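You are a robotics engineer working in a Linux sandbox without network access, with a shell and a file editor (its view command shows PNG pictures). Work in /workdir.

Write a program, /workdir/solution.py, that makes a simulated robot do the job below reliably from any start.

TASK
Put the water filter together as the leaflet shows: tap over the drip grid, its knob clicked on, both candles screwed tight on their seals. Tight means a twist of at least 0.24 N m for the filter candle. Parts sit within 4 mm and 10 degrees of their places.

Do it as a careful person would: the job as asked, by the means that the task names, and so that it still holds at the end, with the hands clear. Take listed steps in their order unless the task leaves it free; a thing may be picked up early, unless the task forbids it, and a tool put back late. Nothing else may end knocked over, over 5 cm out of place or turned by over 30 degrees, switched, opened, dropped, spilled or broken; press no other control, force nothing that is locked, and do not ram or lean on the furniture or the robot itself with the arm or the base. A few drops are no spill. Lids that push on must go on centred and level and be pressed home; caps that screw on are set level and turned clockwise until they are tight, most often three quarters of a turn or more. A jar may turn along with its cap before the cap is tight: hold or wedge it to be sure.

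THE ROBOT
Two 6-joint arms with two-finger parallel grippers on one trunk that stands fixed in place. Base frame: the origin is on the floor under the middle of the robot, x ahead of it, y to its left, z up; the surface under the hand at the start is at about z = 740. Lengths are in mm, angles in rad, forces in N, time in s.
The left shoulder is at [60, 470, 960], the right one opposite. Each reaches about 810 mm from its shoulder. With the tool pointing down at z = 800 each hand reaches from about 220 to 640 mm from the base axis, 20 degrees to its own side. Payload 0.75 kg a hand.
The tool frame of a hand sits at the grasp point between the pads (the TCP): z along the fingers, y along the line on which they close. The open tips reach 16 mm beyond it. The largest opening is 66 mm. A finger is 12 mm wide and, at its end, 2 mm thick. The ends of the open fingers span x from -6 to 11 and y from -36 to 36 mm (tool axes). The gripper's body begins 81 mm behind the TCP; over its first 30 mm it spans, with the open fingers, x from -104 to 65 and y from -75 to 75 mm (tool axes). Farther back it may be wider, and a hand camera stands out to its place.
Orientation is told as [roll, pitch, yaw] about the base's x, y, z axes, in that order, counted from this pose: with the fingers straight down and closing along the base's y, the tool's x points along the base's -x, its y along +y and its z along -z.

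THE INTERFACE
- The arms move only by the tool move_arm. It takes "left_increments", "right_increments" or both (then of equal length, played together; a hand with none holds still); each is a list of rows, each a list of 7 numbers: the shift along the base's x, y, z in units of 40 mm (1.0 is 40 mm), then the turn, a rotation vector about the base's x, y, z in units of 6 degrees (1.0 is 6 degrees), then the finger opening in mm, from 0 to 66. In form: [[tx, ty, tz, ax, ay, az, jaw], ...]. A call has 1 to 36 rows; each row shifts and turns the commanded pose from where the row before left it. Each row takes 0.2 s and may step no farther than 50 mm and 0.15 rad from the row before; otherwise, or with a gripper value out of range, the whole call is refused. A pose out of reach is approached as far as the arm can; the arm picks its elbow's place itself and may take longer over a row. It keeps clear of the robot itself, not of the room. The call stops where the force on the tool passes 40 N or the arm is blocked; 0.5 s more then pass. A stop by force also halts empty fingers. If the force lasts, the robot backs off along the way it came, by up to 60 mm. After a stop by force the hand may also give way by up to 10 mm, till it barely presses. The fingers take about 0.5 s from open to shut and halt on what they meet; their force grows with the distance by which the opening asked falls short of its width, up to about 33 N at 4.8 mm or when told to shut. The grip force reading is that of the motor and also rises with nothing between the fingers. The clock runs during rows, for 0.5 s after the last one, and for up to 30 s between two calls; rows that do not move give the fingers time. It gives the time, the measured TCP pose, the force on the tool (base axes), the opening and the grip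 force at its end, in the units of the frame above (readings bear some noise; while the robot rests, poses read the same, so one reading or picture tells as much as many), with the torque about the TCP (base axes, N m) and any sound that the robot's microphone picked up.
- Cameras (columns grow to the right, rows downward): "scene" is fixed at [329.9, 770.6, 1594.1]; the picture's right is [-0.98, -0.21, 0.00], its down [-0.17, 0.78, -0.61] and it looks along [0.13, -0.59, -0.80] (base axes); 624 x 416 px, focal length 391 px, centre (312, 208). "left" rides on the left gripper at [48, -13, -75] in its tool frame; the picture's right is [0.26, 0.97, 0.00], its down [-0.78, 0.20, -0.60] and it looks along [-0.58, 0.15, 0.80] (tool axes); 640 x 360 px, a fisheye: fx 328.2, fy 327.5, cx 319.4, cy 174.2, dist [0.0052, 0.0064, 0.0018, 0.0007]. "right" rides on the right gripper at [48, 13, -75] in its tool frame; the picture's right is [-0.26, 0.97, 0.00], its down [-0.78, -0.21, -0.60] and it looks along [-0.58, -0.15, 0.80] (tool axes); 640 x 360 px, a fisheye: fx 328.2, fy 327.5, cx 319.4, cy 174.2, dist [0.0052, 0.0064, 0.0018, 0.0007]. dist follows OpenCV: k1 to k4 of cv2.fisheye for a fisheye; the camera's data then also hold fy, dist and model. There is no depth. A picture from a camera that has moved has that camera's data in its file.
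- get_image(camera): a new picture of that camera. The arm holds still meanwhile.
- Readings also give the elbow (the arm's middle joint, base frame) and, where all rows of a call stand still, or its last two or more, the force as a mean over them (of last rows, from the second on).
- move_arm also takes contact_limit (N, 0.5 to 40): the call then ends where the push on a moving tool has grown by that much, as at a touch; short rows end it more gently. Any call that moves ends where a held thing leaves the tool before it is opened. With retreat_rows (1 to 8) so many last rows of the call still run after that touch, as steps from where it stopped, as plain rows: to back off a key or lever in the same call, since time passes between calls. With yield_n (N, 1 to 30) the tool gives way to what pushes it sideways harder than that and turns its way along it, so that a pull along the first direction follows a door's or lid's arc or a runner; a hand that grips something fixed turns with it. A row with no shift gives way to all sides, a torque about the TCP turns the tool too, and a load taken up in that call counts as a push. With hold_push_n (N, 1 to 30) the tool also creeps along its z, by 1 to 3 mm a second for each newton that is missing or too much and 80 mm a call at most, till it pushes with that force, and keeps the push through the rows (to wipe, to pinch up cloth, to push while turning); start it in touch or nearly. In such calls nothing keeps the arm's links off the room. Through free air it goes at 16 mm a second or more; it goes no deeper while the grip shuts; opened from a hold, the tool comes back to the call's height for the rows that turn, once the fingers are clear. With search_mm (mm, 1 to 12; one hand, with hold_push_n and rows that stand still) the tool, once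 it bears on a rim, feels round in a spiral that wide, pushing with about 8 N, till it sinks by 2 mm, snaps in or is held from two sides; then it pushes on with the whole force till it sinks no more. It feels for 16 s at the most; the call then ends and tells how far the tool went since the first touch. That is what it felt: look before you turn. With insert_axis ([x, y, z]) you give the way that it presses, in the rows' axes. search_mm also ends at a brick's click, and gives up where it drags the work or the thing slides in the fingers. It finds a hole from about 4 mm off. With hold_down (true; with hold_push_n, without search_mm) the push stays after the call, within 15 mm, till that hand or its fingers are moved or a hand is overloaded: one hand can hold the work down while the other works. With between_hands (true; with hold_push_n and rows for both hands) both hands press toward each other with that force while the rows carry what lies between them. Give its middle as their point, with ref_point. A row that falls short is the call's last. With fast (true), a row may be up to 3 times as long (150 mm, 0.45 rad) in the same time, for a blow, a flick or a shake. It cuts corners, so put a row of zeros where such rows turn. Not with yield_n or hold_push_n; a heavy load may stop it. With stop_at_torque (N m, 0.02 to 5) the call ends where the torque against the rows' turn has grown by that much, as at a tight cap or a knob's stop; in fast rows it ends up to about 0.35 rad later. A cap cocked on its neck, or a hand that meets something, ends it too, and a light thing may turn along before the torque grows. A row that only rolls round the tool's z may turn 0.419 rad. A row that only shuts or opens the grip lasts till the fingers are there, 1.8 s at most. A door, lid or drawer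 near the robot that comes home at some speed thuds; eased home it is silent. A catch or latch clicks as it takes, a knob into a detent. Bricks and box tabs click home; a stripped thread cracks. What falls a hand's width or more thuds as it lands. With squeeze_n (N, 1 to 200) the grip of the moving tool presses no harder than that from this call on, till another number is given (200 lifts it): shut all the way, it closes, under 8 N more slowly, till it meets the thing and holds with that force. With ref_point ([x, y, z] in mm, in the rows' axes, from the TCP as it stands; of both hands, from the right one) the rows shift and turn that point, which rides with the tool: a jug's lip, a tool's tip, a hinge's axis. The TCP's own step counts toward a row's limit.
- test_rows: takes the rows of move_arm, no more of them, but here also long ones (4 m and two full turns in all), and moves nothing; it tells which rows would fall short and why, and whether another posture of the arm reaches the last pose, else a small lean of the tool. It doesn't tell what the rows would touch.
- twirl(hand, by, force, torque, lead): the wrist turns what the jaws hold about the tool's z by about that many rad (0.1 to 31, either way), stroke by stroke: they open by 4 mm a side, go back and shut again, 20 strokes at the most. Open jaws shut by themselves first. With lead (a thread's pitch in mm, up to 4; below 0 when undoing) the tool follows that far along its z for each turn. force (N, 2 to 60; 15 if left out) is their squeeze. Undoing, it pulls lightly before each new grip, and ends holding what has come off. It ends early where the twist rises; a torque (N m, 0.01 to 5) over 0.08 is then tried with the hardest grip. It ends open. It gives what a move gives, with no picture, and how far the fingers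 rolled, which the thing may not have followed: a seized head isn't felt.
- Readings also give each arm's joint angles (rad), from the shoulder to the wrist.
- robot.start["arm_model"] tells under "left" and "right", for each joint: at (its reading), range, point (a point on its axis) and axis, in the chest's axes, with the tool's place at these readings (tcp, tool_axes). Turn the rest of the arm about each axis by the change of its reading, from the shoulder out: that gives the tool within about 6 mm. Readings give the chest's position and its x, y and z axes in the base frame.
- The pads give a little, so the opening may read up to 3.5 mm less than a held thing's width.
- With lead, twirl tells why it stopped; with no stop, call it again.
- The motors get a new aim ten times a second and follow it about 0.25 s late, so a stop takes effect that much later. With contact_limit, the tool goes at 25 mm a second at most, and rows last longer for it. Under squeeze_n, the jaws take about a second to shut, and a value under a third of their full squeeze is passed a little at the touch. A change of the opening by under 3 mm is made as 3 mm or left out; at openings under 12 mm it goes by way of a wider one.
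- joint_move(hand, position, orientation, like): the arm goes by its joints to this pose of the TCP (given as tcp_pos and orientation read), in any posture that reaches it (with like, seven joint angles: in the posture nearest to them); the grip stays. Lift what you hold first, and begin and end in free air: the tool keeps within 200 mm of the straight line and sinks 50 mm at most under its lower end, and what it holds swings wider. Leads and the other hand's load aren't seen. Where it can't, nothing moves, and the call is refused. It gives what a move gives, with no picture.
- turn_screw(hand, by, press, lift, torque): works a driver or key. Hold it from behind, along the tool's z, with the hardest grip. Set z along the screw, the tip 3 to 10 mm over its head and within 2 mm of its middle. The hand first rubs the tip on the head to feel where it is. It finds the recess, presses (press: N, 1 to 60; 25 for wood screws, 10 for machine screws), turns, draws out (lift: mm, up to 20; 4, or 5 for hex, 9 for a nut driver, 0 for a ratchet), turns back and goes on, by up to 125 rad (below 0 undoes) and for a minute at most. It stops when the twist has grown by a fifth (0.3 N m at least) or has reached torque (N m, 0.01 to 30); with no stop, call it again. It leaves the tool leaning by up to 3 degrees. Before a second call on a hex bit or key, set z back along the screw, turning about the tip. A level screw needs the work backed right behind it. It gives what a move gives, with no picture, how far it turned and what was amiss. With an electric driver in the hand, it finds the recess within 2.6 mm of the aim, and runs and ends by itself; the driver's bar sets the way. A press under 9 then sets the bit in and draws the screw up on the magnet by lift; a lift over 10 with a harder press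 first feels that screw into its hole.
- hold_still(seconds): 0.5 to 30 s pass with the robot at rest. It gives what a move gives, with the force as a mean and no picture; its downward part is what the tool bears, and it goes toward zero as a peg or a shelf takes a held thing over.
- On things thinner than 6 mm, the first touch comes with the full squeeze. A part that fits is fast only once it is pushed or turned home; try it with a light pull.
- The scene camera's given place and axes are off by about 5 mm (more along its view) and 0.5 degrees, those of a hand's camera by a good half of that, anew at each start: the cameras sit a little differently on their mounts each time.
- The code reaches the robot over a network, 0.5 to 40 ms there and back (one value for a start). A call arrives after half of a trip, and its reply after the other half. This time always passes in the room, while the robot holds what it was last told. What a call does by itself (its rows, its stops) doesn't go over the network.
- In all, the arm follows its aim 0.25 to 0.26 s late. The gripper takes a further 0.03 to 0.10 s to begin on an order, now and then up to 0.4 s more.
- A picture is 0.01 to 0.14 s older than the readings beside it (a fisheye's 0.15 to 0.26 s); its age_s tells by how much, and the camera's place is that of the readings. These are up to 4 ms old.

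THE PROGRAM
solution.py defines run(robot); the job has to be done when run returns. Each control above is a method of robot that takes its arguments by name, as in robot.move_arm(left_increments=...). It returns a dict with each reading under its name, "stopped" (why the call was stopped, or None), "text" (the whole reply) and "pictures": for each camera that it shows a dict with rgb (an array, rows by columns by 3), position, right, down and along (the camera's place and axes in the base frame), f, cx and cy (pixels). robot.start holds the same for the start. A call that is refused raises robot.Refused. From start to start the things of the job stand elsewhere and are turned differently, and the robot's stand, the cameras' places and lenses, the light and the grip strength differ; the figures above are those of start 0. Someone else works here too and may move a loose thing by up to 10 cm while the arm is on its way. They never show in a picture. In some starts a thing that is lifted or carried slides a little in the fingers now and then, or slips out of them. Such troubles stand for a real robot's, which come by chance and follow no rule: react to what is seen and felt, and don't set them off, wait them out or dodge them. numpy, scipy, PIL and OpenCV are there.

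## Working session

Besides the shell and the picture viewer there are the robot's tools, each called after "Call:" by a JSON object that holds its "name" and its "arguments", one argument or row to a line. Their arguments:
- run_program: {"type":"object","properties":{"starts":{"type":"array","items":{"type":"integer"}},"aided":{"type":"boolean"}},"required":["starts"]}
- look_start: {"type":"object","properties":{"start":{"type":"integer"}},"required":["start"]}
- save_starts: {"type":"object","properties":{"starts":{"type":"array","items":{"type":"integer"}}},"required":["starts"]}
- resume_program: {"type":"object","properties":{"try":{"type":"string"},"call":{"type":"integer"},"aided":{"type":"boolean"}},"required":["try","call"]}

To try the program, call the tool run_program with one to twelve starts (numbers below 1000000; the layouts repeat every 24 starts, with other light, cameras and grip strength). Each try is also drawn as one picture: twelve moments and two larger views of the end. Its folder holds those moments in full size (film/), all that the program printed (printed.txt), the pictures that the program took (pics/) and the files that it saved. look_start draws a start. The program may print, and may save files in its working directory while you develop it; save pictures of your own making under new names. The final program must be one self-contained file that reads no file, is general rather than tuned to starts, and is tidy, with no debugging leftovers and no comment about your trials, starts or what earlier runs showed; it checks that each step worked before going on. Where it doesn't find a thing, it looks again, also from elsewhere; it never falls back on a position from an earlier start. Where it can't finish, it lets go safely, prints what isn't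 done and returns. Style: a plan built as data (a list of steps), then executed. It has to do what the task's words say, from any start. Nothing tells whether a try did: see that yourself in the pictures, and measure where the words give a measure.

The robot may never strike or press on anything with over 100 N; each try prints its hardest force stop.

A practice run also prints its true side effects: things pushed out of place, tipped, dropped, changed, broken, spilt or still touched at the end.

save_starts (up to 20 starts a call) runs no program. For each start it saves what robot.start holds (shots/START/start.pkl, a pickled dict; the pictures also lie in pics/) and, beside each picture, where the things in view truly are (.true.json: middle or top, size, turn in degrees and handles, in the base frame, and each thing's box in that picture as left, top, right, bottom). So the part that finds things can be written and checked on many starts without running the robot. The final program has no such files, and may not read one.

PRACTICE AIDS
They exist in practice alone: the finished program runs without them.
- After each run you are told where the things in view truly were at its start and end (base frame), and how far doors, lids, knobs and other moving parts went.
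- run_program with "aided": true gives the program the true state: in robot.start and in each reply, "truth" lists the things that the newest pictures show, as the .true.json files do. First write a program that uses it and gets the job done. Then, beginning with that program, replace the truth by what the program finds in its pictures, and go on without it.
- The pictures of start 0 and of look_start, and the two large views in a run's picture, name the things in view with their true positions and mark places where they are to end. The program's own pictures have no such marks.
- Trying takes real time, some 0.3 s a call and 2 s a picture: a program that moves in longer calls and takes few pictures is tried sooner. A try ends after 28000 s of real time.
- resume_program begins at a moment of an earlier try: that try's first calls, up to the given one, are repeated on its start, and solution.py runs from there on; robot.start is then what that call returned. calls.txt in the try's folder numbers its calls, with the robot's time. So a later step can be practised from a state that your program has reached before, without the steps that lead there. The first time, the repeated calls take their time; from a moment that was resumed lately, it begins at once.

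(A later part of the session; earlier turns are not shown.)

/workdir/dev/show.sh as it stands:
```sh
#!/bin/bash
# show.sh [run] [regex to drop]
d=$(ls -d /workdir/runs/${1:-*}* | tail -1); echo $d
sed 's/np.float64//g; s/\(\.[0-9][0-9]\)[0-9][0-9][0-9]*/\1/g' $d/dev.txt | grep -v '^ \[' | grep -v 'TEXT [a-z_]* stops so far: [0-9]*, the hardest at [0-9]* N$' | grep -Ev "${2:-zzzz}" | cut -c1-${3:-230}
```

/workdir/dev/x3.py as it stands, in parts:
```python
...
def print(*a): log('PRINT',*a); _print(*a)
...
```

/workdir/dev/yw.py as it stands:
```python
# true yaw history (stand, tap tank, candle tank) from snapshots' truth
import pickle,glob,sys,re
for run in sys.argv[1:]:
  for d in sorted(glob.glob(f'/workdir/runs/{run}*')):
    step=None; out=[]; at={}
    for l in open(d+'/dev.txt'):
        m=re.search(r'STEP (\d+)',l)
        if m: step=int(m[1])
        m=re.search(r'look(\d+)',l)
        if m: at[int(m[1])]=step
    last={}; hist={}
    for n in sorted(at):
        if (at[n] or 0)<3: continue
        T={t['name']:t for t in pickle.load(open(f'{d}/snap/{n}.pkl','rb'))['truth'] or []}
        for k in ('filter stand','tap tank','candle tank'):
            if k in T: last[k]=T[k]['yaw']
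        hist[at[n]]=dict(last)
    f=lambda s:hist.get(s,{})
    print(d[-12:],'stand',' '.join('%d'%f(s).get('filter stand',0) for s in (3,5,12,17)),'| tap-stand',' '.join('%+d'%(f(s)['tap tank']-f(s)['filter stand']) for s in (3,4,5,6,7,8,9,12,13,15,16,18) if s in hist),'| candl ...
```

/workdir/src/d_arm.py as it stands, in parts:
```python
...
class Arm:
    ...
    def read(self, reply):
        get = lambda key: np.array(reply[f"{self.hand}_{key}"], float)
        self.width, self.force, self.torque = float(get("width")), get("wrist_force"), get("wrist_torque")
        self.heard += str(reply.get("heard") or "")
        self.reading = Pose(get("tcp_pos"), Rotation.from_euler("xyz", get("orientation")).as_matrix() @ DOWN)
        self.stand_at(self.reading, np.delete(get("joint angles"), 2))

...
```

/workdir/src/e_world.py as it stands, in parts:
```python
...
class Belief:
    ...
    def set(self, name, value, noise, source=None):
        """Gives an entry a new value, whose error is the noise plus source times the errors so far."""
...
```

Call:
{"name": "run_program", "arguments": {
  "starts": [206,301,302,303,304,305,306,307,308,309,310,311],
  "aided": true
}}

```text
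start 206: the program ran to its end; ended at 1557 s after 710 calls; force stops 0; side effects: none; picture: runs/031_start206/film.png
truly, at the start (base frame, mm): filter stand middle [561.0, 289.0, 776.0], turned -87.0 degrees; drip grid middle [349.0, 234.0, 749.0], turned 91.0 degrees; tap tank middle [599.0, 495.0, 799.0], turned -90.0 degrees; stone cage middle [397.0, 438.0, 774.0], turned 88.0 degrees; middle dish middle [373.0, 602.0, 756.0], turned 79.0 degrees; carbon cartridge middle [556.0, 672.0, 765.0], turned 108.0 degrees; candle tank middle [616.0, 67.0, 788.0], turned -96.0 degrees; filter lid middle [366.0, -146.0, 762.0], turned 100.0 degrees; rubber seal middle [340.0, 143.0, 744.0], turned 81.0 degrees; rubber seal middle [358.0, 5.0, 744.0], turned 105.0 degrees; tap knob middle [392.0, 315.0, 749.0], turned 115.0 degrees; filter candle middle [466.0, 105.0, 776.0], turned 96.0 degrees; filter candle middle [671.0, -157.0, 776.0], turned 62.0 degrees
truly, at the end (base frame, mm): filter stand middle [338.0, -137.0, 776.0], turned -86.0 degrees; drip grid middle [244.0, -142.0, 755.0], turned 101.0 degrees; tap tank middle [346.0, -135.0, 861.0], turned -87.0 degrees; stone cage middle [372.0, -134.0, 848.0], turned 58.0 degrees; middle dish middle [372.0, -132.0, 928.0], turned -145.0 degrees; candle tank middle [371.0, -132.0, 983.0], turned -84.0 degrees; filter lid middle [370.0, -133.0, 1045.0], turned 84.0 degrees; tap knob middle [244.0, -141.0, 859.0], turned 157.0 degrees; filter candle middle [366.0, -90.0, 992.0], turned 92.0 degrees; washed cover middle [360.0, -845.0, 764.0], turned 90.0 degrees
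Trouble in 'draw the stand within reach of both hands': the lid is not where it was
Trouble in 'draw the stand within reach of both hands': the candle 1 is not where it was

start 301: the program ran to its end; ended at 1135 s after 555 calls; force stops 0; side effects: none; picture: runs/031_start301/film.png
truly, at the start (base frame, mm): filter stand middle [617.0, 101.0, 776.0], turned -100.0 degrees; drip grid middle [353.0, 116.0, 749.0], turned 92.0 degrees; tap tank middle [656.0, 335.0, 799.0], turned -91.0 degrees; stone cage middle [486.0, 289.0, 774.0], turned 115.0 degrees; middle dish middle [401.0, 457.0, 756.0], turned 89.0 degrees; carbon cartridge middle [560.0, 526.0, 765.0], turned 101.0 degrees; candle tank middle [679.0, -158.0, 788.0], turned -94.0 degrees; filter lid middle [445.0, -287.0, 762.0], turned 98.0 degrees; rubber seal middle [368.0, 29.0, 744.0], turned 76.0 degrees; rubber seal middle [395.0, -49.0, 744.0], turned 119.0 degrees; tap knob middle [357.0, 221.0, 749.0], turned 59.0 degrees; filter candle middle [480.0, -92.0, 776.0], turned 107.0 degrees; filter candle middle [599.0, -314.0, 776.0], turned 75.0 degrees
truly, at the end (base frame, mm): filter stand middle [343.0, -125.0, 776.0], turned -96.0 degrees; drip grid middle [249.0, -115.0, 755.0], turned 103.0 degrees; tap tank middle [351.0, -126.0, 861.0], turned -97.0 degrees; stone cage middle [376.0, -129.0, 848.0], turned 102.0 degrees; middle dish middle [376.0, -130.0, 928.0], turned -64.0 degrees; carbon cartridge middle [375.0, -131.0, 909.0], turned 100.0 degrees; candle tank middle [375.0, -131.0, 983.0], turned -97.0 degrees; filter lid middle [376.0, -132.0, 1045.0], turned 99.0 degrees; tap knob middle [249.0, -115.0, 859.0], turned 90.0 degrees; filter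 candle middle [380.0, -89.0, 992.0], turned 64.0 degrees

start 302: the program ran to its end; ended at 1488 s after 687 calls; force stops 0; side effects: none; picture: runs/031_start302/film.png
truly, at the start (base frame, mm): filter stand middle [561.0, 289.0, 776.0], turned -87.0 degrees; drip grid middle [349.0, 234.0, 749.0], turned 91.0 degrees; tap tank middle [599.0, 495.0, 799.0], turned -90.0 degrees; stone cage middle [397.0, 438.0, 774.0], turned 88.0 degrees; middle dish middle [373.0, 602.0, 756.0], turned 79.0 degrees; carbon cartridge middle [556.0, 672.0, 765.0], turned 108.0 degrees; candle tank middle [616.0, 67.0, 788.0], turned -96.0 degrees; filter lid middle [366.0, -146.0, 762.0], turned 100.0 degrees; rubber seal middle [340.0, 143.0, 744.0], turned 81.0 degrees; rubber seal middle [358.0, 5.0, 744.0], turned 105.0 degrees; tap knob middle [392.0, 315.0, 749.0], turned 115.0 degrees; filter candle middle [466.0, 105.0, 776.0], turned 96.0 degrees; filter candle middle [671.0, -157.0, 776.0], turned 62.0 degrees
truly, at the end (base frame, mm): filter stand middle [343.0, -135.0, 776.0], turned -86.0 degrees; drip grid middle [249.0, -140.0, 755.0], turned 103.0 degrees; tap tank middle [351.0, -134.0, 861.0], turned -85.0 degrees; stone cage middle [377.0, -132.0, 848.0], turned 56.0 degrees; middle dish middle [377.0, -131.0, 928.0], turned -132.0 degrees; candle tank middle [376.0, -130.0, 983.0], turned -82.0 degrees; filter lid middle [376.0, -131.0, 1045.0], turned 100.0 degrees; tap knob middle [250.0, -143.0, 859.0], turned 159.0 degrees; filter candle middle [370.0, -89.0, 992.0], turned 90.0 degrees; washed cover middle [360.0, -845.0, 764.0], turned 90.0 degrees
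Trouble in 'draw the stand within reach of both hands': the cage is not where it was

start 303: the program ran to its end; ended at 1214 s after 575 calls; force stops 0; side effects: none; picture: runs/031_start303/film.png
truly, at the start (base frame, mm): filter stand middle [595.0, 118.0, 776.0], turned -99.0 degrees; drip grid middle [377.0, 170.0, 749.0], turned 119.0 degrees; tap tank middle [653.0, 343.0, 799.0], turned -88.0 degrees; stone cage middle [485.0, 298.0, 774.0], turned 87.0 degrees; middle dish middle [427.0, 469.0, 756.0], turned 94.0 degrees; carbon cartridge middle [635.0, 491.0, 765.0], turned 72.0 degrees; candle tank middle [643.0, -158.0, 788.0], turned -87.0 degrees; filter lid middle [404.0, -241.0, 762.0], turned 93.0 degrees; rubber seal middle [344.0, 61.0, 744.0], turned 51.0 degrees; rubber seal middle [376.0, -85.0, 744.0], turned 57.0 degrees; tap knob middle [418.0, 243.0, 749.0], turned 100.0 degrees; filter candle middle [482.0, -64.0, 776.0], turned 57.0 degrees; filter candle middle [637.0, -325.0, 776.0], turned 59.0 degrees
truly, at the end (base frame, mm): filter stand middle [340.0, -125.0, 776.0], turned -102.0 degrees; drip grid middle [248.0, -105.0, 755.0], turned 126.0 degrees; tap tank middle [348.0, -127.0, 861.0], turned -102.0 degrees; stone cage middle [372.0, -133.0, 848.0], turned 73.0 degrees; middle dish middle [372.0, -134.0, 928.0], turned -70.0 degrees; carbon cartridge middle [372.0, -135.0, 909.0], turned 72.0 degrees; candle tank middle [371.0, -135.0, 983.0], turned -104.0 degrees; filter lid middle [373.0, -134.0, 1045.0], turned 93.0 degrees; tap knob middle [248.0, -106.0, 859.0], turned 115.0 degrees; filter candle middle [382.0, -94.0, 992.0], turned 46.0 degrees; filter candle middle [361.0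, -175.0, 992.0], turned 82.0 degrees

start 304: the program ran to its end; ended at 1183 s after 566 calls; force stops 0; side effects: none; picture: runs/031_start304/film.png
truly, at the start (base frame, mm): filter stand middle [631.0, 123.0, 776.0], turned -86.0 degrees; drip grid middle [362.0, 188.0, 749.0], turned 74.0 degrees; tap tank middle [660.0, 361.0, 799.0], turned -92.0 degrees; stone cage middle [485.0, 290.0, 774.0], turned 64.0 degrees; middle dish middle [407.0, 453.0, 756.0], turned 88.0 degrees; carbon cartridge middle [638.0, 544.0, 765.0], turned 73.0 degrees; candle tank middle [661.0, -145.0, 788.0], turned -91.0 degrees; filter lid middle [433.0, -254.0, 762.0], turned 94.0 degrees; rubber seal middle [353.0, 43.0, 744.0], turned 69.0 degrees; rubber seal middle [426.0, -30.0, 744.0], turned 55.0 degrees; tap knob middle [408.0, 270.0, 749.0], turned 60.0 degrees; filter candle middle [506.0, -104.0, 776.0], turned 86.0 degrees; filter candle middle [590.0, -303.0, 776.0], turned 98.0 degrees
truly, at the end (base frame, mm): filter stand middle [346.0, -131.0, 776.0], turned -85.0 degrees; drip grid middle [251.0, -140.0, 755.0], turned 70.0 degrees; tap tank middle [353.0, -129.0, 861.0], turned -83.0 degrees; stone cage middle [378.0, -126.0, 848.0], turned 64.0 degrees; middle dish middle [378.0, -126.0, 928.0], turned -64.0 degrees; carbon cartridge middle [378.0, -125.0, 909.0], turned 73.0 degrees; candle tank middle [377.0, -125.0, 983.0], turned -84.0 degrees; filter lid middle [377.0, -125.0, 1045.0], turned 94.0 degrees; tap knob middle [252.0, -141.0, 859.0], turned 106.0 degrees; filter candle middle [373.0, -84.0, 992.0], turned 104.0 degrees
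Trouble in 'draw the stand within reach of both hands': the candle 2 is not where it was

start 305: the program ran to its end; ended at 1193 s after 584 calls; force stops 0; side effects: none; picture: runs/031_start305/film.png
truly, at the start (base frame, mm): filter stand middle [574.0, 63.0, 776.0], turned -94.0 degrees; drip grid middle [365.0, 110.0, 749.0], turned 56.0 degrees; tap tank middle [667.0, 312.0, 799.0], turned -87.0 degrees; stone cage middle [475.0, 289.0, 774.0], turned 68.0 degrees; middle dish middle [404.0, 440.0, 756.0], turned 89.0 degrees; carbon cartridge middle [731.0, 468.0, 765.0], turned 120.0 degrees; candle tank middle [681.0, -167.0, 788.0], turned -90.0 degrees; filter lid middle [421.0, -263.0, 762.0], turned 88.0 degrees; rubber seal middle [332.0, -1.0, 744.0], turned 89.0 degrees; rubber seal middle [367.0, -131.0, 744.0], turned 116.0 degrees; tap knob middle [394.0, 188.0, 749.0], turned 116.0 degrees; filter candle middle [450.0, -120.0, 776.0], turned 110.0 degrees; filter candle middle [605.0, -313.0, 776.0], turned 94.0 degrees
truly, at the end (base frame, mm): filter stand middle [342.0, -132.0, 776.0], turned -92.0 degrees; drip grid middle [247.0, -128.0, 755.0], turned 70.0 degrees; tap tank middle [349.0, -133.0, 861.0], turned -92.0 degrees; stone cage middle [374.0, -135.0, 848.0], turned 68.0 degrees; middle dish middle [375.0, -136.0, 928.0], turned -63.0 degrees; carbon cartridge middle [375.0, -137.0, 909.0], turned 90.0 degrees; candle tank middle [374.0, -137.0, 983.0], turned -92.0 degrees; filter lid middle [374.0, -138.0, 1045.0], turned 88.0 degrees; tap knob middle [247.0, -128.0, 859.0], turned 146.0 degrees; filter candle middle [376.0, -95.0, 992.0], turned 99.0 degrees

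start 306: the program ran to its end; ended at 1288 s after 605 calls; force stops 0; side effects: none; picture: runs/031_start306/film.png
truly, at the start (base frame, mm): filter stand middle [584.0, 140.0, 776.0], turned -102.0 degrees; drip grid middle [378.0, 248.0, 749.0], turned 72.0 degrees; tap tank middle [606.0, 393.0, 799.0], turned -92.0 degrees; stone cage middle [391.0, 344.0, 774.0], turned 71.0 degrees; middle dish middle [374.0, 493.0, 756.0], turned 91.0 degrees; carbon cartridge middle [602.0, 570.0, 765.0], turned 107.0 degrees; candle tank middle [642.0, -105.0, 788.0], turned -92.0 degrees; filter lid middle [389.0, -201.0, 762.0], turned 92.0 degrees; rubber seal middle [305.0, 125.0, 744.0], turned 65.0 degrees; rubber seal middle [281.0, -14.0, 744.0], turned 77.0 degrees; tap knob middle [306.0, 278.0, 749.0], turned 109.0 degrees; filter candle middle [395.0, -47.0, 776.0], turned 86.0 degrees; filter candle middle [533.0, -270.0, 776.0], turned 83.0 degrees
truly, at the end (base frame, mm): filter stand middle [346.0, -129.0, 776.0], turned -103.0 degrees; drip grid middle [254.0, -106.0, 755.0], turned 71.0 degrees; tap tank middle [353.0, -131.0, 861.0], turned -105.0 degrees; stone cage middle [377.0, -138.0, 848.0], turned 59.0 degrees; middle dish middle [377.0, -139.0, 928.0], turned -121.0 degrees; carbon cartridge middle [377.0, -139.0, 909.0], turned 107.0 degrees; candle tank middle [377.0, -140.0, 983.0], turned -103.0 degrees; filter lid middle [376.0, -141.0, 1045.0], turned 92.0 degrees; filter candle middle [367.0, -181.0, 992.0], turned 93.0 degrees; filter candle middle [386.0, -99.0, 992.0], turned 75.0 degrees
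Trouble in 'lay the drip grid in the tray': the grid is not where it was

start 307: the program ran to its end; ended at 1119 s after 545 calls; force stops 1, the hardest at 40 N; side effects: none; picture: runs/031_start307/film.png
truly, at the start (base frame, mm): filter stand middle [577.0, 70.0, 776.0], turned -88.0 degrees; drip grid middle [357.0, 178.0, 749.0], turned 86.0 degrees; tap tank middle [649.0, 345.0, 799.0], turned -90.0 degrees; stone cage middle [451.0, 294.0, 774.0], turned 66.0 degrees; middle dish middle [430.0, 462.0, 756.0], turned 84.0 degrees; carbon cartridge middle [713.0, 491.0, 765.0], turned 123.0 degrees; candle tank middle [667.0, -153.0, 788.0], turned -91.0 degrees; filter lid middle [424.0, -300.0, 762.0], turned 78.0 degrees; rubber seal middle [387.0, -21.0, 744.0], turned 100.0 degrees; rubber seal middle [419.0, -143.0, 744.0], turned 95.0 degrees; tap knob middle [367.0, 284.0, 749.0], turned 108.0 degrees; filter candle middle [515.0, -119.0, 776.0], turned 82.0 degrees; filter candle middle [612.0, -345.0, 776.0], turned 56.0 degrees
truly, at the end (base frame, mm): filter stand middle [349.0, -128.0, 776.0], turned -88.0 degrees; drip grid middle [254.0, -132.0, 755.0], turned 82.0 degrees; tap tank middle [357.0, -130.0, 861.0], turned -86.0 degrees; stone cage middle [383.0, -129.0, 848.0], turned 67.0 degrees; middle dish middle [382.0, -129.0, 928.0], turned -67.0 degrees; carbon cartridge middle [382.0, -130.0, 909.0], turned 92.0 degrees; candle tank middle [381.0, -130.0, 983.0], turned -87.0 degrees; filter lid middle [381.0, -131.0, 1045.0], turned 77.0 degrees; tap knob middle [255.0, -137.0, 859.0], turned 153.0 degrees; filter candle middle [379.0, -88.0, 992.0], turned 90.0 degrees

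start 308: the program ran to its end; ended at 1248 s after 586 calls; force stops 0; side effects: none; picture: runs/031_start308/film.png
truly, at the start (base frame, mm): filter stand middle [560.0, 122.0, 776.0], turned -97.0 degrees; drip grid middle [368.0, 223.0, 749.0], turned 100.0 degrees; tap tank middle [662.0, 342.0, 799.0], turned -89.0 degrees; stone cage middle [466.0, 297.0, 774.0], turned 120.0 degrees; middle dish middle [425.0, 505.0, 756.0], turned 88.0 degrees; carbon cartridge middle [603.0, 487.0, 765.0], turned 121.0 degrees; candle tank middle [650.0, -147.0, 788.0], turned -86.0 degrees; filter lid middle [425.0, -255.0, 762.0], turned 92.0 degrees; rubber seal middle [343.0, 55.0, 744.0], turned 64.0 degrees; rubber seal middle [335.0, -101.0, 744.0], turned 123.0 degrees; tap knob middle [393.0, 371.0, 749.0], turned 61.0 degrees; filter candle middle [494.0, -72.0, 776.0], turned 112.0 degrees; filter candle middle [592.0, -345.0, 776.0], turned 55.0 degrees
truly, at the end (base frame, mm): filter stand middle [338.0, -136.0, 776.0], turned -97.0 degrees; drip grid middle [244.0, -124.0, 755.0], turned 97.0 degrees; tap tank middle [345.0, -139.0, 861.0], turned -96.0 degrees; stone cage middle [370.0, -141.0, 848.0], turned 121.0 degrees; middle dish middle [370.0, -143.0, 928.0], turned -108.0 degrees; carbon cartridge middle [371.0, -143.0, 909.0], turned 121.0 degrees; candle tank middle [369.0, -143.0, 983.0], turned -97.0 degrees; filter lid middle [369.0, -144.0, 1045.0], turned 91.0 degrees; tap knob middle [243.0, -129.0, 859.0], turned 91.0 degrees; filter candle middle [375.0, -102.0, 992.0], turned 46.0 degrees

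start 309: the program ran to its end; ended at 1253 s after 597 calls; force stops 0; side effects: none; picture: runs/031_start309/film.png
truly, at the start (base frame, mm): filter stand middle [618.0, 108.0, 776.0], turned -85.0 degrees; drip grid middle [364.0, 110.0, 749.0], turned 56.0 degrees; tap tank middle [658.0, 339.0, 799.0], turned -96.0 degrees; stone cage middle [467.0, 317.0, 774.0], turned 74.0 degrees; middle dish middle [411.0, 486.0, 756.0], turned 86.0 degrees; carbon cartridge middle [572.0, 534.0, 765.0], turned 111.0 degrees; candle tank middle [658.0, -164.0, 788.0], turned -88.0 degrees; filter lid middle [425.0, -251.0, 762.0], turned 92.0 degrees; rubber seal middle [442.0, 25.0, 744.0], turned 108.0 degrees; rubber seal middle [369.0, 5.0, 744.0], turned 89.0 degrees; tap knob middle [408.0, 182.0, 749.0], turned 82.0 degrees; filter candle middle [442.0, -63.0, 776.0], turned 96.0 degrees; filter candle middle [640.0, -328.0, 776.0], turned 90.0 degrees
truly, at the end (base frame, mm): filter stand middle [347.0, -133.0, 776.0], turned -85.0 degrees; drip grid middle [253.0, -141.0, 755.0], turned 82.0 degrees; tap tank middle [354.0, -134.0, 861.0], turned -85.0 degrees; stone cage middle [380.0, -131.0, 848.0], turned 48.0 degrees; middle dish middle [380.0, -133.0, 928.0], turned -82.0 degrees; carbon cartridge middle [380.0, -133.0, 909.0], turned 108.0 degrees; candle tank middle [379.0, -133.0, 983.0], turned -85.0 degrees; filter lid middle [380.0, -135.0, 1045.0], turned 92.0 degrees; tap knob middle [253.0, -143.0, 859.0], turned 127.0 degrees; filter candle middle [376.0, -92.0, 992.0], turned 101.0 degrees
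Trouble in 'draw the stand within reach of both hands': the cage is not where it was

start 310: the program ran to its end; ended at 1210 s after 592 calls; force stops 0; side effects: none; picture: runs/031_start310/film.png
truly, at the start (base frame, mm): filter stand middle [593.0, 110.0, 776.0], turned -86.0 degrees; drip grid middle [396.0, 190.0, 749.0], turned 114.0 degrees; tap tank middle [672.0, 344.0, 799.0], turned -90.0 degrees; stone cage middle [498.0, 334.0, 774.0], turned 75.0 degrees; middle dish middle [420.0, 489.0, 756.0], turned 94.0 degrees; carbon cartridge middle [603.0, 511.0, 765.0], turned 80.0 degrees; candle tank middle [671.0, -137.0, 788.0], turned -100.0 degrees; filter lid middle [426.0, -292.0, 762.0], turned 100.0 degrees; rubber seal middle [395.0, 97.0, 744.0], turned 88.0 degrees; rubber seal middle [420.0, -90.0, 744.0], turned 95.0 degrees; tap knob middle [346.0, 288.0, 749.0], turned 101.0 degrees; filter candle middle [496.0, -111.0, 776.0], turned 91.0 degrees; filter candle middle [639.0, -310.0, 776.0], turned 76.0 degrees
truly, at the end (base frame, mm): filter stand middle [342.0, -135.0, 776.0], turned -92.0 degrees; drip grid middle [247.0, -132.0, 755.0], turned 133.0 degrees; tap tank middle [350.0, -137.0, 861.0], turned -87.0 degrees; stone cage middle [376.0, -136.0, 848.0], turned 61.0 degrees; middle dish middle [377.0, -136.0, 928.0], turned -104.0 degrees; carbon cartridge middle [377.0, -135.0, 909.0], turned 79.0 degrees; candle tank middle [377.0, -137.0, 983.0], turned -95.0 degrees; filter lid middle [378.0, -138.0, 1045.0], turned 100.0 degrees; filter candle middle [381.0, -95.0, 992.0], turned 93.0 degrees; filter candle middle [374.0, -179.0, 992.0], turned 112.0 degrees

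start 311: the program ran to its end; ended at 1273 s after 622 calls; force stops 0; side effects: none; picture: runs/031_start311/film.png
truly, at the start (base frame, mm): filter stand middle [572.0, 68.0, 776.0], turned -90.0 degrees; drip grid middle [342.0, 209.0, 749.0], turned 81.0 degrees; tap tank middle [667.0, 359.0, 799.0], turned -86.0 degrees; stone cage middle [490.0, 298.0, 774.0], turned 125.0 degrees; middle dish middle [431.0, 461.0, 756.0], turned 83.0 degrees; carbon cartridge middle [683.0, 528.0, 765.0], turned 116.0 degrees; candle tank middle [675.0, -164.0, 788.0], turned -93.0 degrees; filter lid middle [435.0, -296.0, 762.0], turned 80.0 degrees; rubber seal middle [514.0, -98.0, 744.0], turned 50.0 degrees; rubber seal middle [358.0, 6.0, 744.0], turned 57.0 degrees; tap knob middle [421.0, 203.0, 749.0], turned 106.0 degrees; filter candle middle [442.0, -91.0, 776.0], turned 81.0 degrees; filter candle middle [597.0, -327.0, 776.0], turned 86.0 degrees
truly, at the end (base frame, mm): filter stand middle [345.0, -127.0, 776.0], turned -95.0 degrees; drip grid middle [250.0, -119.0, 755.0], turned 89.0 degrees; tap tank middle [352.0, -128.0, 861.0], turned -98.0 degrees; stone cage middle [377.0, -131.0, 848.0], turned 122.0 degrees; middle dish middle [377.0, -132.0, 928.0], turned -69.0 degrees; carbon cartridge middle [376.0, -132.0, 909.0], turned 85.0 degrees; candle tank middle [377.0, -134.0, 983.0], turned -99.0 degrees; filter lid middle [377.0, -135.0, 1045.0], turned 81.0 degrees; tap knob middle [251.0, -113.0, 859.0], turned 117.0 degrees; filter candle middle [383.0, -92.0, 992.0], turned 82.0 degrees
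```

```bash
cd /workdir && python3 dev/yw.py 031; python3 dev/mv.py 031; dev/show.sh 031_start307 '' 220 | grep -B6 -A6 "stopped" | head -50; for d in runs/031*; do echo -n "$d "; grep -c TWIST $d/dev.txt | tr '\n' ' '; grep -c SEEK $d/dev.txt | tr '\n' ' '; grep -c "INSERT" $d/dev.txt | tr '\n' ' '; grep -c "heard: .*click" $d/dev.txt | tr '\n' ' '; python3 - $d <<'EOF'
import sys,re
L=open(sys.argv[1]+'/dev.txt').read().split('TIGHTEN')[1:]
print([max(float(m.split()[-1]) for m in re.findall(r' T \[(.*?)\]',b.split('STEP')[0])) for b in L])
EOF
done
```

```text
031_start206 stand -86 -86 -86 -86 | tap-stand -1 -1 +0 +0 +0 +0 +0 +0 -1 -1 -1 -1 | candle-stand +1 +2 +2 +2 +1 +1 +0 +0 +2 +2
031_start301 stand -96 -96 -96 -96 | tap-stand -2 -2 -2 -2 +0 +0 +0 +0 +0 -1 -1 -1 | candle-stand +2 +3 +2 +2 +1 +1 -3 -3 -1 -1
031_start302 stand -85 -85 -85 -86 | tap-stand +0 +0 +1 +1 +0 +0 +0 +0 +1 +0 +0 +1 | candle-stand +0 +1 +1 +1 +1 +2 +1 +1 +4 +4
031_start303 stand -102 -102 -102 -102 | tap-stand -2 -2 -1 -1 +0 +0 +0 +0 +0 +0 +0 +0 | candle-stand +0 +1 +1 +1 -3 -3 -3 -3 -2 -2
031_start304 stand -85 -85 -85 -85 | tap-stand -4 +2 +2 +2 +2 +2 +2 +2 +2 +2 +2 +2 | candle-stand +1 +2 +2 +2 +0 +1 +0 +0 +1 +1
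031_start305 stand -92 -92 -92 -92 | tap-stand -5 -1 +0 +0 +0 +0 +0 +0 +0 -1 -1 +0 | candle-stand +1 +2 +2 +2 +0 +0 -1 -1 +0 +0
031_start306 stand -103 -103 -103 -103 | tap-stand -2 -2 -2 -2 -1 -1 -1 -1 -2 -2 -2 -2 | candle-stand +1 +1 +1 +0 +0 +0 +0 +0 +0 +0
031_start307 stand -88 -88 -88 -88 | tap-stand -1 -1 +1 +1 +3 +3 +3 +3 +3 +1 +1 +2 | candle-stand +3 +3 +3 +3 +2 +1 +0 +0 +1 +1
031_start308 stand -97 -97 -97 -97 | tap-stand -4 +1 +0 +0 +2 +2 +2 +2 +2 +1 +1 +1 | candle-stand +0 +2 +1 +1 +0 +0 -1 -1 +0 +0
031_start309 stand -85 -85 -85 -85 | tap-stand +1 +1 +0 +1 +1 +1 +1 +1 +1 +0 +0 +0 | candle-stand +1 +2 +2 +3 +2 +2 -1 -1 +0 +0
031_start310 stand -92 -92 -92 -92 | tap-stand +1 +1 +4 +4 +6 +5 +6 +6 +5 +5 +5 +5 | candle-stand +1 +2 +2 +3 -2 -3 -3 -3 -3 -3
031_start311 stand -93 -93 -93 -95 | tap-stand +0 +0 -2 -2 -2 -2 -2 -2 -2 -3 -3 -3 | candle-stand +1 +2 +1 +1 -1 -1 -4 -4 -4 -4
031_start206 
031_start301 
031_start302 cage 31mm @look37 [PICK cage Grasp(hand='righ]
031_start303 
031_start304 candle 71mm @look33 [PICK candle 2 Grasp(hand=']
031_start305 
031_start306 grid 89mm @look12 [PICK grid Grasp(hand='left]
031_start307 
031_start308 
031_start309 cage 91mm @look43 [PICK seal 2 Grasp(hand='ri]
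031_start310 
031_start311 
 750 #198 TAKE_RIM tap tank right 0.00
 757 #199   mv r 15 [ 466 -125  962] err [-1.2 -0.6  2.4] [  1 -10  10   0  -4  -1] F [-11  -9  -6] w 20.7  
 762 #200   look67 right [-0.4  0.4 -0.6] [ 1. -1.  2.] stand:125/0.40 m0.2 e-3.0,-2.0,0.2 y0.5; tap tank:98/0.38 m0.7 e-2.2,-3.3,0.4 y-1.3; grid:5/0.35 m0.3 e-2.2,-3.0,-0.1
 765 #201   mv r 4 [ 466 -125  942] err [ 0.5  0.  -2.1] [-1  6 -3  2  1 -6] F [14 11  4] w 20.7  
 767 #202   mv r 5 [ 467 -125  915] err [0.3 0.1 0. ] [-1  4 -6  1  5  2] F [11  9  1] w 20.7  
 773 #204   mv r 1 [ 467 -124  915] err [-0.4  1.2 -0.3] [ 2  0  0  2 -3 18] F [-8 -7  7] w 3.1 push 
 777 #205    TEXT move_arm heard: snap | stopped in row 7 (left hand): the force on the tool passed its limit at 40 N (the readings are from after the stop); the commanded pose is now the measured one
 777 #205   mv l 1 [ 249 -134  870] err [-0.   0.7 -1.8] [-1  0  5  1 -3 -3] F [  5 -18   3] w 24.6 push stopped in row 7 (left hand): the force on the tool passed its limit a
 777 #205 LEAVE knob
 784 #207   mv l 6 [ 248 -134  914] err [-0.9  1.9 -5. ] [0 5 3 1 6 3] F [ 1 -5 -1] w 34.7  
 787 #209   mv r 6 [ 467 -123  961] err [ -0.9   0.1 -10.1] [  1  11  14   0 -12 -12] F [18 15  4] w 12.9  
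 792 #210   look68 left [ 0.2 -0.1  0.1] [-2.  0.  0.] stand:206/0.31 m0.5 e-3.3,-1.6,0.2 y0.8; tap tank:97/0.51/a21 m0.8 e-1.9,-2.5,0.3 y-0.5; knob:77/0.56 m4.4 e-3.0,-0.9,0.3; grid:12/0.57 m0.4 e-2.5,-3.2,-0.1
 796 #211   look69 right [-0.3  0.4 -0.5] [ 0. -1.  1.] stand:125/0.45 m0.2 e-3.3,-1.8,0.2 y0.8; tap tank:101/0.36 m0.1 e-2.0,-2.5,0.5 y-0.5; knob:11/0.24 m0.1 e-3.0,-1.0,0.5
 796 #211 === STATE 211 before step 6
runs/031_start206 0 1 12 0 []
runs/031_start301 0 0 12 0 []
runs/031_start302 0 1 12 0 []
runs/031_start303 0 0 12 0 []
runs/031_start304 1 1 12 0 []
runs/031_start305 1 0 12 0 []
runs/031_start306 0 1 14 0 []
runs/031_start307 0 0 12 0 []
runs/031_start308 1 0 13 0 []
runs/031_start309 0 1 12 0 []
runs/031_start310 0 0 12 0 []
runs/031_start311 0 0 13 0 []
```

View /workdir/runs/031_start206/film.png

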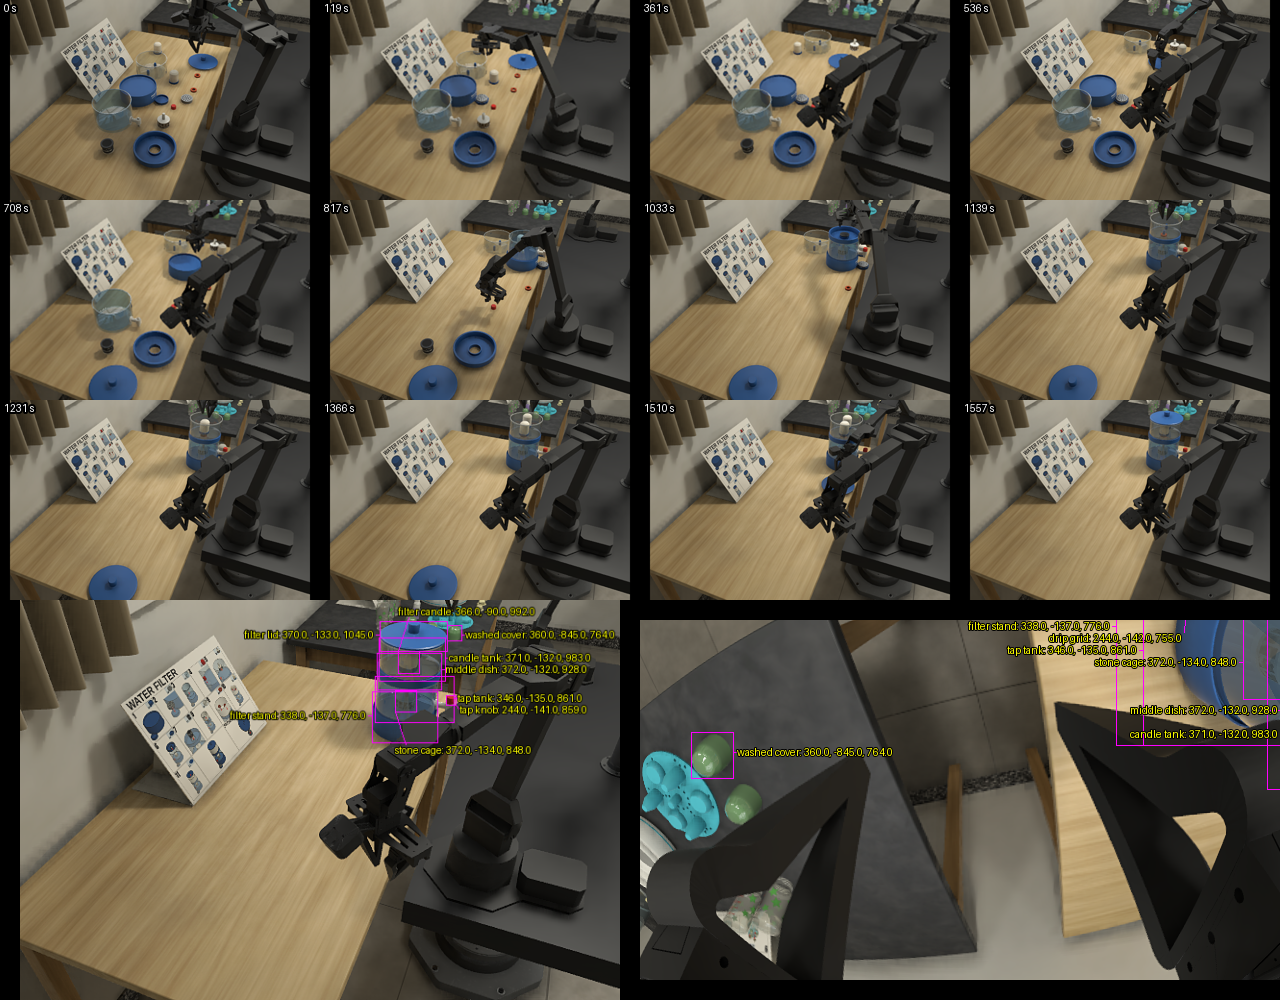

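```bash
cd /workdir && cat > dev/sum.py <<'EOF'
# one line for each try: twists, repeats, troubles
import sys,re,glob,collections
for run in sys.argv[1:]:
  for d in sorted(glob.glob(f'/workdir/runs/{run}*')):
    T=open(d+'/dev.txt').read()
    tw=[max([float(m.replace(',',' ').split()[-1]) for m in re.findall(r' T \[(.*?)\]',b.split('STEP')[0])] or [0]) for b in T.split('TIGHTEN')[1:]]
    ins=collections.Counter(re.findall(r'INSERT (.*)',T)); low=collections.Counter(re.findall(r'LOWER ([a-z 12]+?) \[',T))
    print(d[-12:],'twist',tw,'snap',T.count('heard: snap'),'again',{k:v for k,v in ins.items() if v>1},'relower',{k:v for k,v in low.items() if v>ins[k]},'TW',re.findall(r'TWIST (\w+)',T),'seek',re.findall(r'SEEK (.*)',T),'heard',set(re.findall(r'heard: (\w+)',T))-{'snap'})
EOF
python3 dev/sum.py 031; dev/show.sh 031_start310 '  mv |roll' 330 | sed -n '/STEP 3/,/STEP 9/p' | grep -v "TRUE"
```

```text
031_start206 twist [] snap 1 again {} relower {} TW [] seek ["['candle 1']"] heard set()
031_start301 twist [] snap 1 again {} relower {} TW [] seek [] heard set()
031_start302 twist [] snap 1 again {} relower {'dish': 2} TW [] seek ["['cage']"] heard set()
031_start303 twist [] snap 1 again {} relower {} TW [] seek [] heard set()
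031_start304 twist [] snap 1 again {} relower {'grid': 2} TW ['tap'] seek ["['candle 2']"] heard set()
031_start305 twist [] snap 1 again {} relower {'tap tank': 2, 'cartridge': 2} TW ['tap'] seek [] heard set()
031_start306 twist [] snap 1 again {'grid': 2, 'dish': 2} relower {} TW [] seek ["['grid']"] heard set()
031_start307 twist [] snap 1 again {} relower {} TW [] seek [] heard set()
031_start308 twist [] snap 1 again {'tap tank': 2} relower {} TW ['tap'] seek [] heard set()
031_start309 twist [] snap 1 again {} relower {'cartridge': 2} TW [] seek ["['cage']"] heard set()
031_start310 twist [] snap 1 again {} relower {'cartridge': 3} TW [] seek [] heard set()
031_start311 twist [] snap 1 again {'tap tank': 2} relower {} TW [] seek [] heard set()
 644 #179 STEP 3 set the tap tank on the stand, its tap over the grid clock 
 646 #180   look62 s [-0.  -0.1 -0.1] [ 0. -0.  0.] stand:38/0.67 m0.2 e0.6,2.4,0.1 y-0.0
 646 #180 INSERT tap tank
 646 #180 PICK tap tank Grasp(hand='left', bearing=3.14, side=1, lean=0.52)
 652 #182   look63 left [ 0.3 -0.7  0.9] [-1. -1.  1.] tap tank:161/0.53 m1.8 e-1.3,3.9,0.0 y-0.7; candle 2:32/0.35 m0.0 e-0.9,2.7,-0.0; stand:13/0.25 m0.1 e0.6,2.3,0.1 y-0.0
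 654 #183   look64 s [-0.   0.  -0.1] [-0. -0. -0.] stand:95/0.66/a15 m0.1 e0.5,2.3,0.1 y-0.0; tap tank:85/0.52/a14 m0.6 e-1.2,3.3,0.0 y-0.3; grid:11/0.72 m0.2 e-0.2,1.4,-0.0
 663 #189   look65 left [0.3 0.1 0.1] [-0. -1.  2.] tap tank*:103/0.41/a9 m5.4 e-1.3,2.7,-0.8 y-0.7
 677 #192   look66 left [-1.1 -0.2 -0.8] [ 2.  1. -2.] tap tank*:118/0.50/a10 m1.8 e0.3,0.1,1.6 y-1.0 t1.2/1; stand:107/0.27 m0.0 e0.5,2.3,0.1 y-0.0
 683 #194   look67 left [ 0.3  0.2 -0.4] [ 1. -0.  0.] stand:137/0.27 m0.0 e0.5,2.3,0.1 y-0.0; tap tank*:119/0.51/a10 m0.2 e-0.0,-0.0,1.2 y-1.0 t0.0/1
 690 #198 offered [ 2.3 10.4]
 690 #198 LOWER tap tank [[-1.   -0.04  0.  ]
 696 #199 lowered [1.1 2.3]
 696 #199 LEAVE tap tank
 700 #201 STUDY tap tank left
 706 #203   look68 left [-0.  -0.  -2.1] [ 6.  2. -1.] tap tank:390/0.61/a32 m1.9 e1.0,2.0,0.7 y-0.1; stand:261/0.43 m0.3 e0.6,2.6,0.2 y0.1; grid:11/0.72 m0.1 e-0.3,1.5,0.0
 706 #203 FAULT tap tank 0.46 [0.9 0.7] tilt 0.008 yaw 0.8
 706 #203 === STATE 203 before step 4
 706 #203 STEP 4 turn the tap true over the grid clock 
 710 #204   look69 s [ 0. -0.  0.] [ 0.  0. -0.] stand:35/0.69 m0.0 e0.6,2.5,0.2 y0.1; tap tank:34/0.59 m0.2 e0.4,1.7,-0.0 y-0.1
 710 #204 === STATE 204 before step 5
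 710 #204 STEP 5 click the knob on the tap clock 
 713 #205   look70 s [ 0. -0. -0.] [ 0. -0. -0.] stand:35/0.68 m0.0 e0.6,2.5,0.2 y0.1; tap tank:34/0.59 m0.1 e0.3,1.7,-0.1 y-0.1
 713 #205 INSERT knob
 714 #205 PICK knob Grasp(hand='left', bearing=2.61, side=1, lean=0.39)
 722 #207   look71 left [0.6 0.7 0.4] [ 3. -4.  3.] stand:116/0.53/a25 m0.2 e0.5,2.5,0.3 y0.2; knob:90/0.57 m0.8 e-1.3,3.8,-0.1; grid:22/0.59 m0.3 e-0.5,1.2,0.2; tap tank:8/0.25 m0.1 e0.2,1.7,0.0 y-0.1
 723 #208   look72 s [ 0.1  0.  -0.1] [-0. -0. -0.] tap tank:30/0.61/a13 m0.2 e0.1,1.7,0.0 y0.0
 734 #213   look73 left [-0.4  0.2 -0.3] [ 1.  1. -0.] stand:73/0.59/a31 m0.0 e0.4,2.5,0.3 y0.2; knob*:66/0.66 m1.9 e-1.7,4.1,0.5 t0.8/1; grid:22/0.65 m0.1 e-0.6,1.2,0.2; tap tank:7/0.25 m0.0 e0.1,1.7,0.0 y0.0
 751 #216   look74 left [ 0.1 -0.1 -1.3] [ 1. -1. -0.] stand:210/0.28 m0.5 e0.3,2.9,0.4 y0.3; tap tank:122/0.32/a42 m0.5 e0.4,2.0,0.2 y0.1; knob*:66/0.63 m0.6 e0.2,3.1,1.8 t0.4/1; candle tank:60/0.24 m0.0 e-0.8,2.9,0.0
 756 #218   look75 left [ 0.1 -0.2  0.1] [-2.  0.  1.] stand:179/0.22 m0.1 e0.2,2.9,0.4 y0.2; tap tank:108/0.35/a43 m0.2 e0.5,2.0,0.3 y0.1; knob*:66/0.64 m0.1 e-0.1,2.5,1.8 t0.4/2; candle tank:55/0.26 m0.0 e-0.8,2.9,0.1; grid:11/0.52 m0.3 e-0.8,1.8,0.3
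 759 #219 offered [ 0.6 13.8]
 759 #219 LOWER knob [[ 0.71 -0.71  0.  ]
 767 #220 lowered [2.2 2.7]
 767 #220 TAKE_RIM tap tank right 6.26
 778 #222   look76 right [-0.2 -0.1 -0.5] [4. 2. 0.] stand:124/0.44 m0.6 e-0.1,3.3,0.5 y0.2; tap tank:89/0.48 m1.2 e-0.5,3.1,0.4 y-0.9; grid:5/0.32 m0.6 e-1.2,2.3,0.4
 792 #227    TEXT move_arm heard: snap
 792 #227 LEAVE knob
 806 #232   look77 left [-0.2  0.2 -1.1] [ 3.  1. -1.] stand:231/0.32 m0.8 e-0.8,2.6,0.5 y1.2; knob:84/0.57 m6.4 e0.1,2.5,0.4; tap tank:82/0.21 m1.2 e-0.7,4.3,0.4 y-0.6; candle tank:71/0.33/a8 m0.0 e-0.8,2.9,0.1
 810 #233   look78 right [-0.2  0.2  0.2] [ 2.  0. -1.] stand:142/0.38 m0.4 e-0.5,2.4,0.5 y1.1; tap tank:103/0.54 m0.5 e-0.8,3.8,0.5 y-0.8; knob:12/0.28 m0.1 e0.1,2.4,0.4; grid:4/0.30 m0.3 e-1.6,0.3,0.4
 810 #233 === STATE 233 before step 6
 810 #233 STEP 6 set the stone cage in the tap tank clock 
 812 #234   look79 s [-0.   0.  -0.1] [-0. -0. -0.] tap tank:70/0.54 m0.1 e-0.7,3.8,0.5 y-0.8; stand:45/0.63 m0.1 e-0.4,2.4,0.5 y1.1
 812 #234 INSERT cage
 823 #237 PICK cage Grasp(hand='right', bearing=5.23, side=1, lean=0)
 829 #239   look80 right [-0.8 -0.8 -2.2] [-5.  7.  1.] stand:35/0.41 m0.2 e-0.2,2.5,0.5 y1.1
 831 #240   look81 s [-0.  0. -0.] [-0. -0. -0.] 
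 844 #248   look82 right [-0.   0.4  0.2] [ 0. -1.  2.] cage*:117/0.70 m2.1 e-0.8,2.8,0.1; stand:19/0.46 m0.1 e-0.2,2.5,0.5 y1.1
 857 #250   look83 right [ 0.5 -0.3  0.5] [ 1. -1. -2.] stand:148/0.71 m0.4 e-0.3,2.8,0.6 y1.1; cage*:146/0.73 m0.2 e-1.2,3.2,-0.6 t0.3/1; tap tank:128/0.54 m0.3 e-0.8,4.0,0.5 y-0.8; dish:28/0.37 m0.0 e-0.6,2.9,-0.2
 863 #252   look84 right [-0.1  0.2 -0.2] [ 0. -0.  1.] stand:151/0.67 m0.1 e-0.4,2.9,0.6 y1.1; cage*:148/0.73 m0.1 e-0.9,4.3,-0.5 t0.1/1; tap tank:121/0.57 m0.1 e-0.9,4.0,0.5 y-0.8; dish:15/0.33 m0.0 e-0.6,2.9,-0.2
 869 #256 offered [ 1.3 26.4]
 869 #256 LOWER cage [[ 0.97  0.26  0.  ]
 872 #257 lowered [0.7 1.1]
 872 #257 LEAVE cage
 877 #259 STUDY cage right
 880 #260   look85 right [0.  0.4 0.2] [ 2.  1. -0.] stand:169/0.64 m0.5 e-0.9,2.8,0.6 y1.1; tap tank:148/0.53 m0.3 e-1.2,4.1,0.5 y-0.8; cage:91/0.67 m1.7 e-1.2,3.6,-0.5 t1.6/0
 880 #260 FAULT cage 0.52 [ 0.4 -0.7] tilt 0.029 yaw 166.2
 880 #260 === STATE 260 before step 7
 880 #260 STEP 7 set the middle dish on the tap tank clock 
 882 #261   look86 s [-0.  0. -0.] [-0. -0. -0.] 
 882 #261 INSERT dish
 885 #263 PICK dish Grasp(hand='left', bearing=0.0, side=1, lean=0.52)
 892 #265   look87 left [ 0.9 -0.7  1.1] [ 0. -5. -2.] 
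 894 #266   look88 s [ 0.   0.  -0.1] [-0. -0. -0.] tap tank:101/0.53/a8 m0.1 e-1.2,4.0,0.5 y-0.5; stand:51/0.56/a12 m0.0 e-0.9,2.8,0.6 y0.6; cage:28/0.66 m0.1 e-0.2,3.5,0.3; knob:13/0.80 m0.6 e-0.1,2.1,0.5; grid:11/0.76 m0.9 e-1.9,1.7,0.5
 904 #272   look89 left [0.5 0.3 0.4] [-1. -1.  1.] dish*:219/0.45 m3.5 e-1.4,3.6,0.2 t1.6/1
 925 #275   look90 left [-0.4 -0.2  0.2] [-1. -0. -1.] dish*:222/0.50 m0.7 e0.8,3.4,3.7; tap tank:18/0.08 m0.0 e-1.2,4.0,0.5 y-0.9; knob:17/0.76 m0.9 e-0.2,3.0,0.4; stand:7/0.43 m0.1 e-0.9,2.8,0.6 y0.5
 931 #277   look91 left [ 0.2  0.2 -0.3] [1. 0. 0.] dish*:222/0.48 m0.1 e0.4,3.3,2.6 t0.1/1; knob:38/0.59 m0.6 e-0.2,2.4,0.4; tap tank:26/0.21 m0.0 e-1.2,4.0,0.5 y-0.7
 938 #281 offered [ 0.2 10.6]
 938 #281 LOWER dish [[-0.97 -0.26  0.  ]
 949 #282 lowered [1.4 3.6]
 949 #282 LEAVE dish
 953 #284 STUDY dish left
 960 #286   look92 left [-0.3 -0.3 -0.8] [ 1.  1. -1.] dish:380/0.60 m1.8 e0.4,3.7,1.0; tap tank:38/0.24 m0.8 e-0.6,2.4,0.5 y-2.8; stand:54/0.32 m0.4 e-0.9,2.4,0.7 y0.6
 960 #286 FAULT dish 0.48 [0.4 0.4] tilt 0.009 yaw -14.1
 960 #286 === STATE 286 before step 8
 960 #286 STEP 8 hang the cartridge in the dish clock 
 962 #287   look93 s [ 0.  0. -0.] [-0. -0. -0.] stand:35/0.64 m0.2 e-0.7,2.3,0.7 y0.6; dish:30/0.59 m0.3 e0.2,3.5,0.6; tap tank:9/0.45 m0.2 e-0.6,2.2,0.5 y-2.8
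 962 #287 INSERT cartridge
 963 #287 PICK cartridge Grasp(hand='left', bearing=3.66, side=1, lean=0.65)
 971 #290   look94 left [ 0.5 -0.   1.1] [ 1. -2. -0.] cartridge:86/0.76 m1.4 e-2.3,5.0,-0.2; candle tank:35/0.26 m0.0 e-0.8,2.9,0.1
 973 #291   look95 s [0. 0. 0.] [-0.  0. -0.] dish:96/0.61 m0.2 e0.0,3.3,0.6; stand:92/0.61/a14 m0.2 e-0.6,2.3,0.7 y0.4; tap tank:33/0.43/a7 m0.3 e-0.8,2.0,0.6 y-2.1; cage:23/0.63 m0.3 e0.2,1.4,0.4; knob:13/0.67 m1.6 e0.2,4.0,0.5; grid:11/0.74 m0.4 e-1.6,1.7,0.5
 982 #297   look96 left [ 0. -0.  0.] [0. 0. 0.] cartridge*:145/0.64 m0.7 e-2.6,5.9,0.1 t0.6/1
 996 #300   look97 left [-0.6 -0.7  0.3] [-2. -3. -3.] cartridge*:145/0.58 m0.1 e0.6,3.3,3.3; dish:140/0.50 m0.2 e0.0,3.4,0.8
1001 #302   look98 left [-0.2 -0.3 -0.1] [-0. -1. -1.] dish:153/0.31 m0.2 e-0.1,3.6,0.9; cartridge*:145/0.58 m0.1 e-0.7,2.7,3.6 t0.4/1
1008 #306 offered [ 0.9 47.5]
1008 #306 LOWER cartridge [[ 1.  0.  0.]
1016 #307 lowered [ 4.3 34. ]
1026 #310   look99 left [-0.4 -0.1 -1.1] [ 3.  2. -1.] cartridge*:143/0.58 m1.1 e0.1,3.9,1.5 t1.4/2; dish:143/0.56 m1.9 e0.4,2.4,0.9
1033 #312   look100 left [-0.5 -0.6  0.3] [-2. -2. -2.] dish:156/0.45 m0.2 e0.3,2.6,0.9; cartridge*:143/0.60 m0.1 e-0.3,3.7,2.7 t0.4/1
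1039 #316 offered [ 0.7 47. ]
1039 #316 LOWER cartridge [[ 1.  0.  0.]
1047 #317 lowered [ 3.2 17.4]
1056 #320   look101 left [-0.4 -0.3 -0.8] [ 1.  1. -1.] cartridge*:139/0.52 m2.0 e-0.0,3.4,2.3 t2.4/3; dish:141/0.56 m0.4 e0.6,2.8,1.0
1061 #322   look102 left [-0.4 -0.3  0.3] [-1. -1. -1.] dish:156/0.53 m0.1 e0.6,2.8,1.0; cartridge*:140/0.57 m0.4 e-0.2,3.7,2.7 t0.2/1
1067 #326 offered [ 2.  50.1]
1067 #326 LOWER cartridge [[ 1.  0.  0.]
1075 #327 lowered [ 1.6 10.7]
1075 #327 LEAVE cartridge
1080 #329 STUDY cartridge left
1083 #330   look103 left [-0.6 -0.1 -1.4] [ 3.  2. -1.] dish:228/0.55 m0.9 e0.1,2.1,1.0; cartridge:67/0.72 m0.7 e0.4,2.6,1.3
1083 #330 FAULT cartridge 0.23 [0.9 0.3] tilt 0.014 yaw -178.1
1083 #330 === STATE 330 before step 9
1083 #330 STEP 9 set the candle tank on the dish clock 
```

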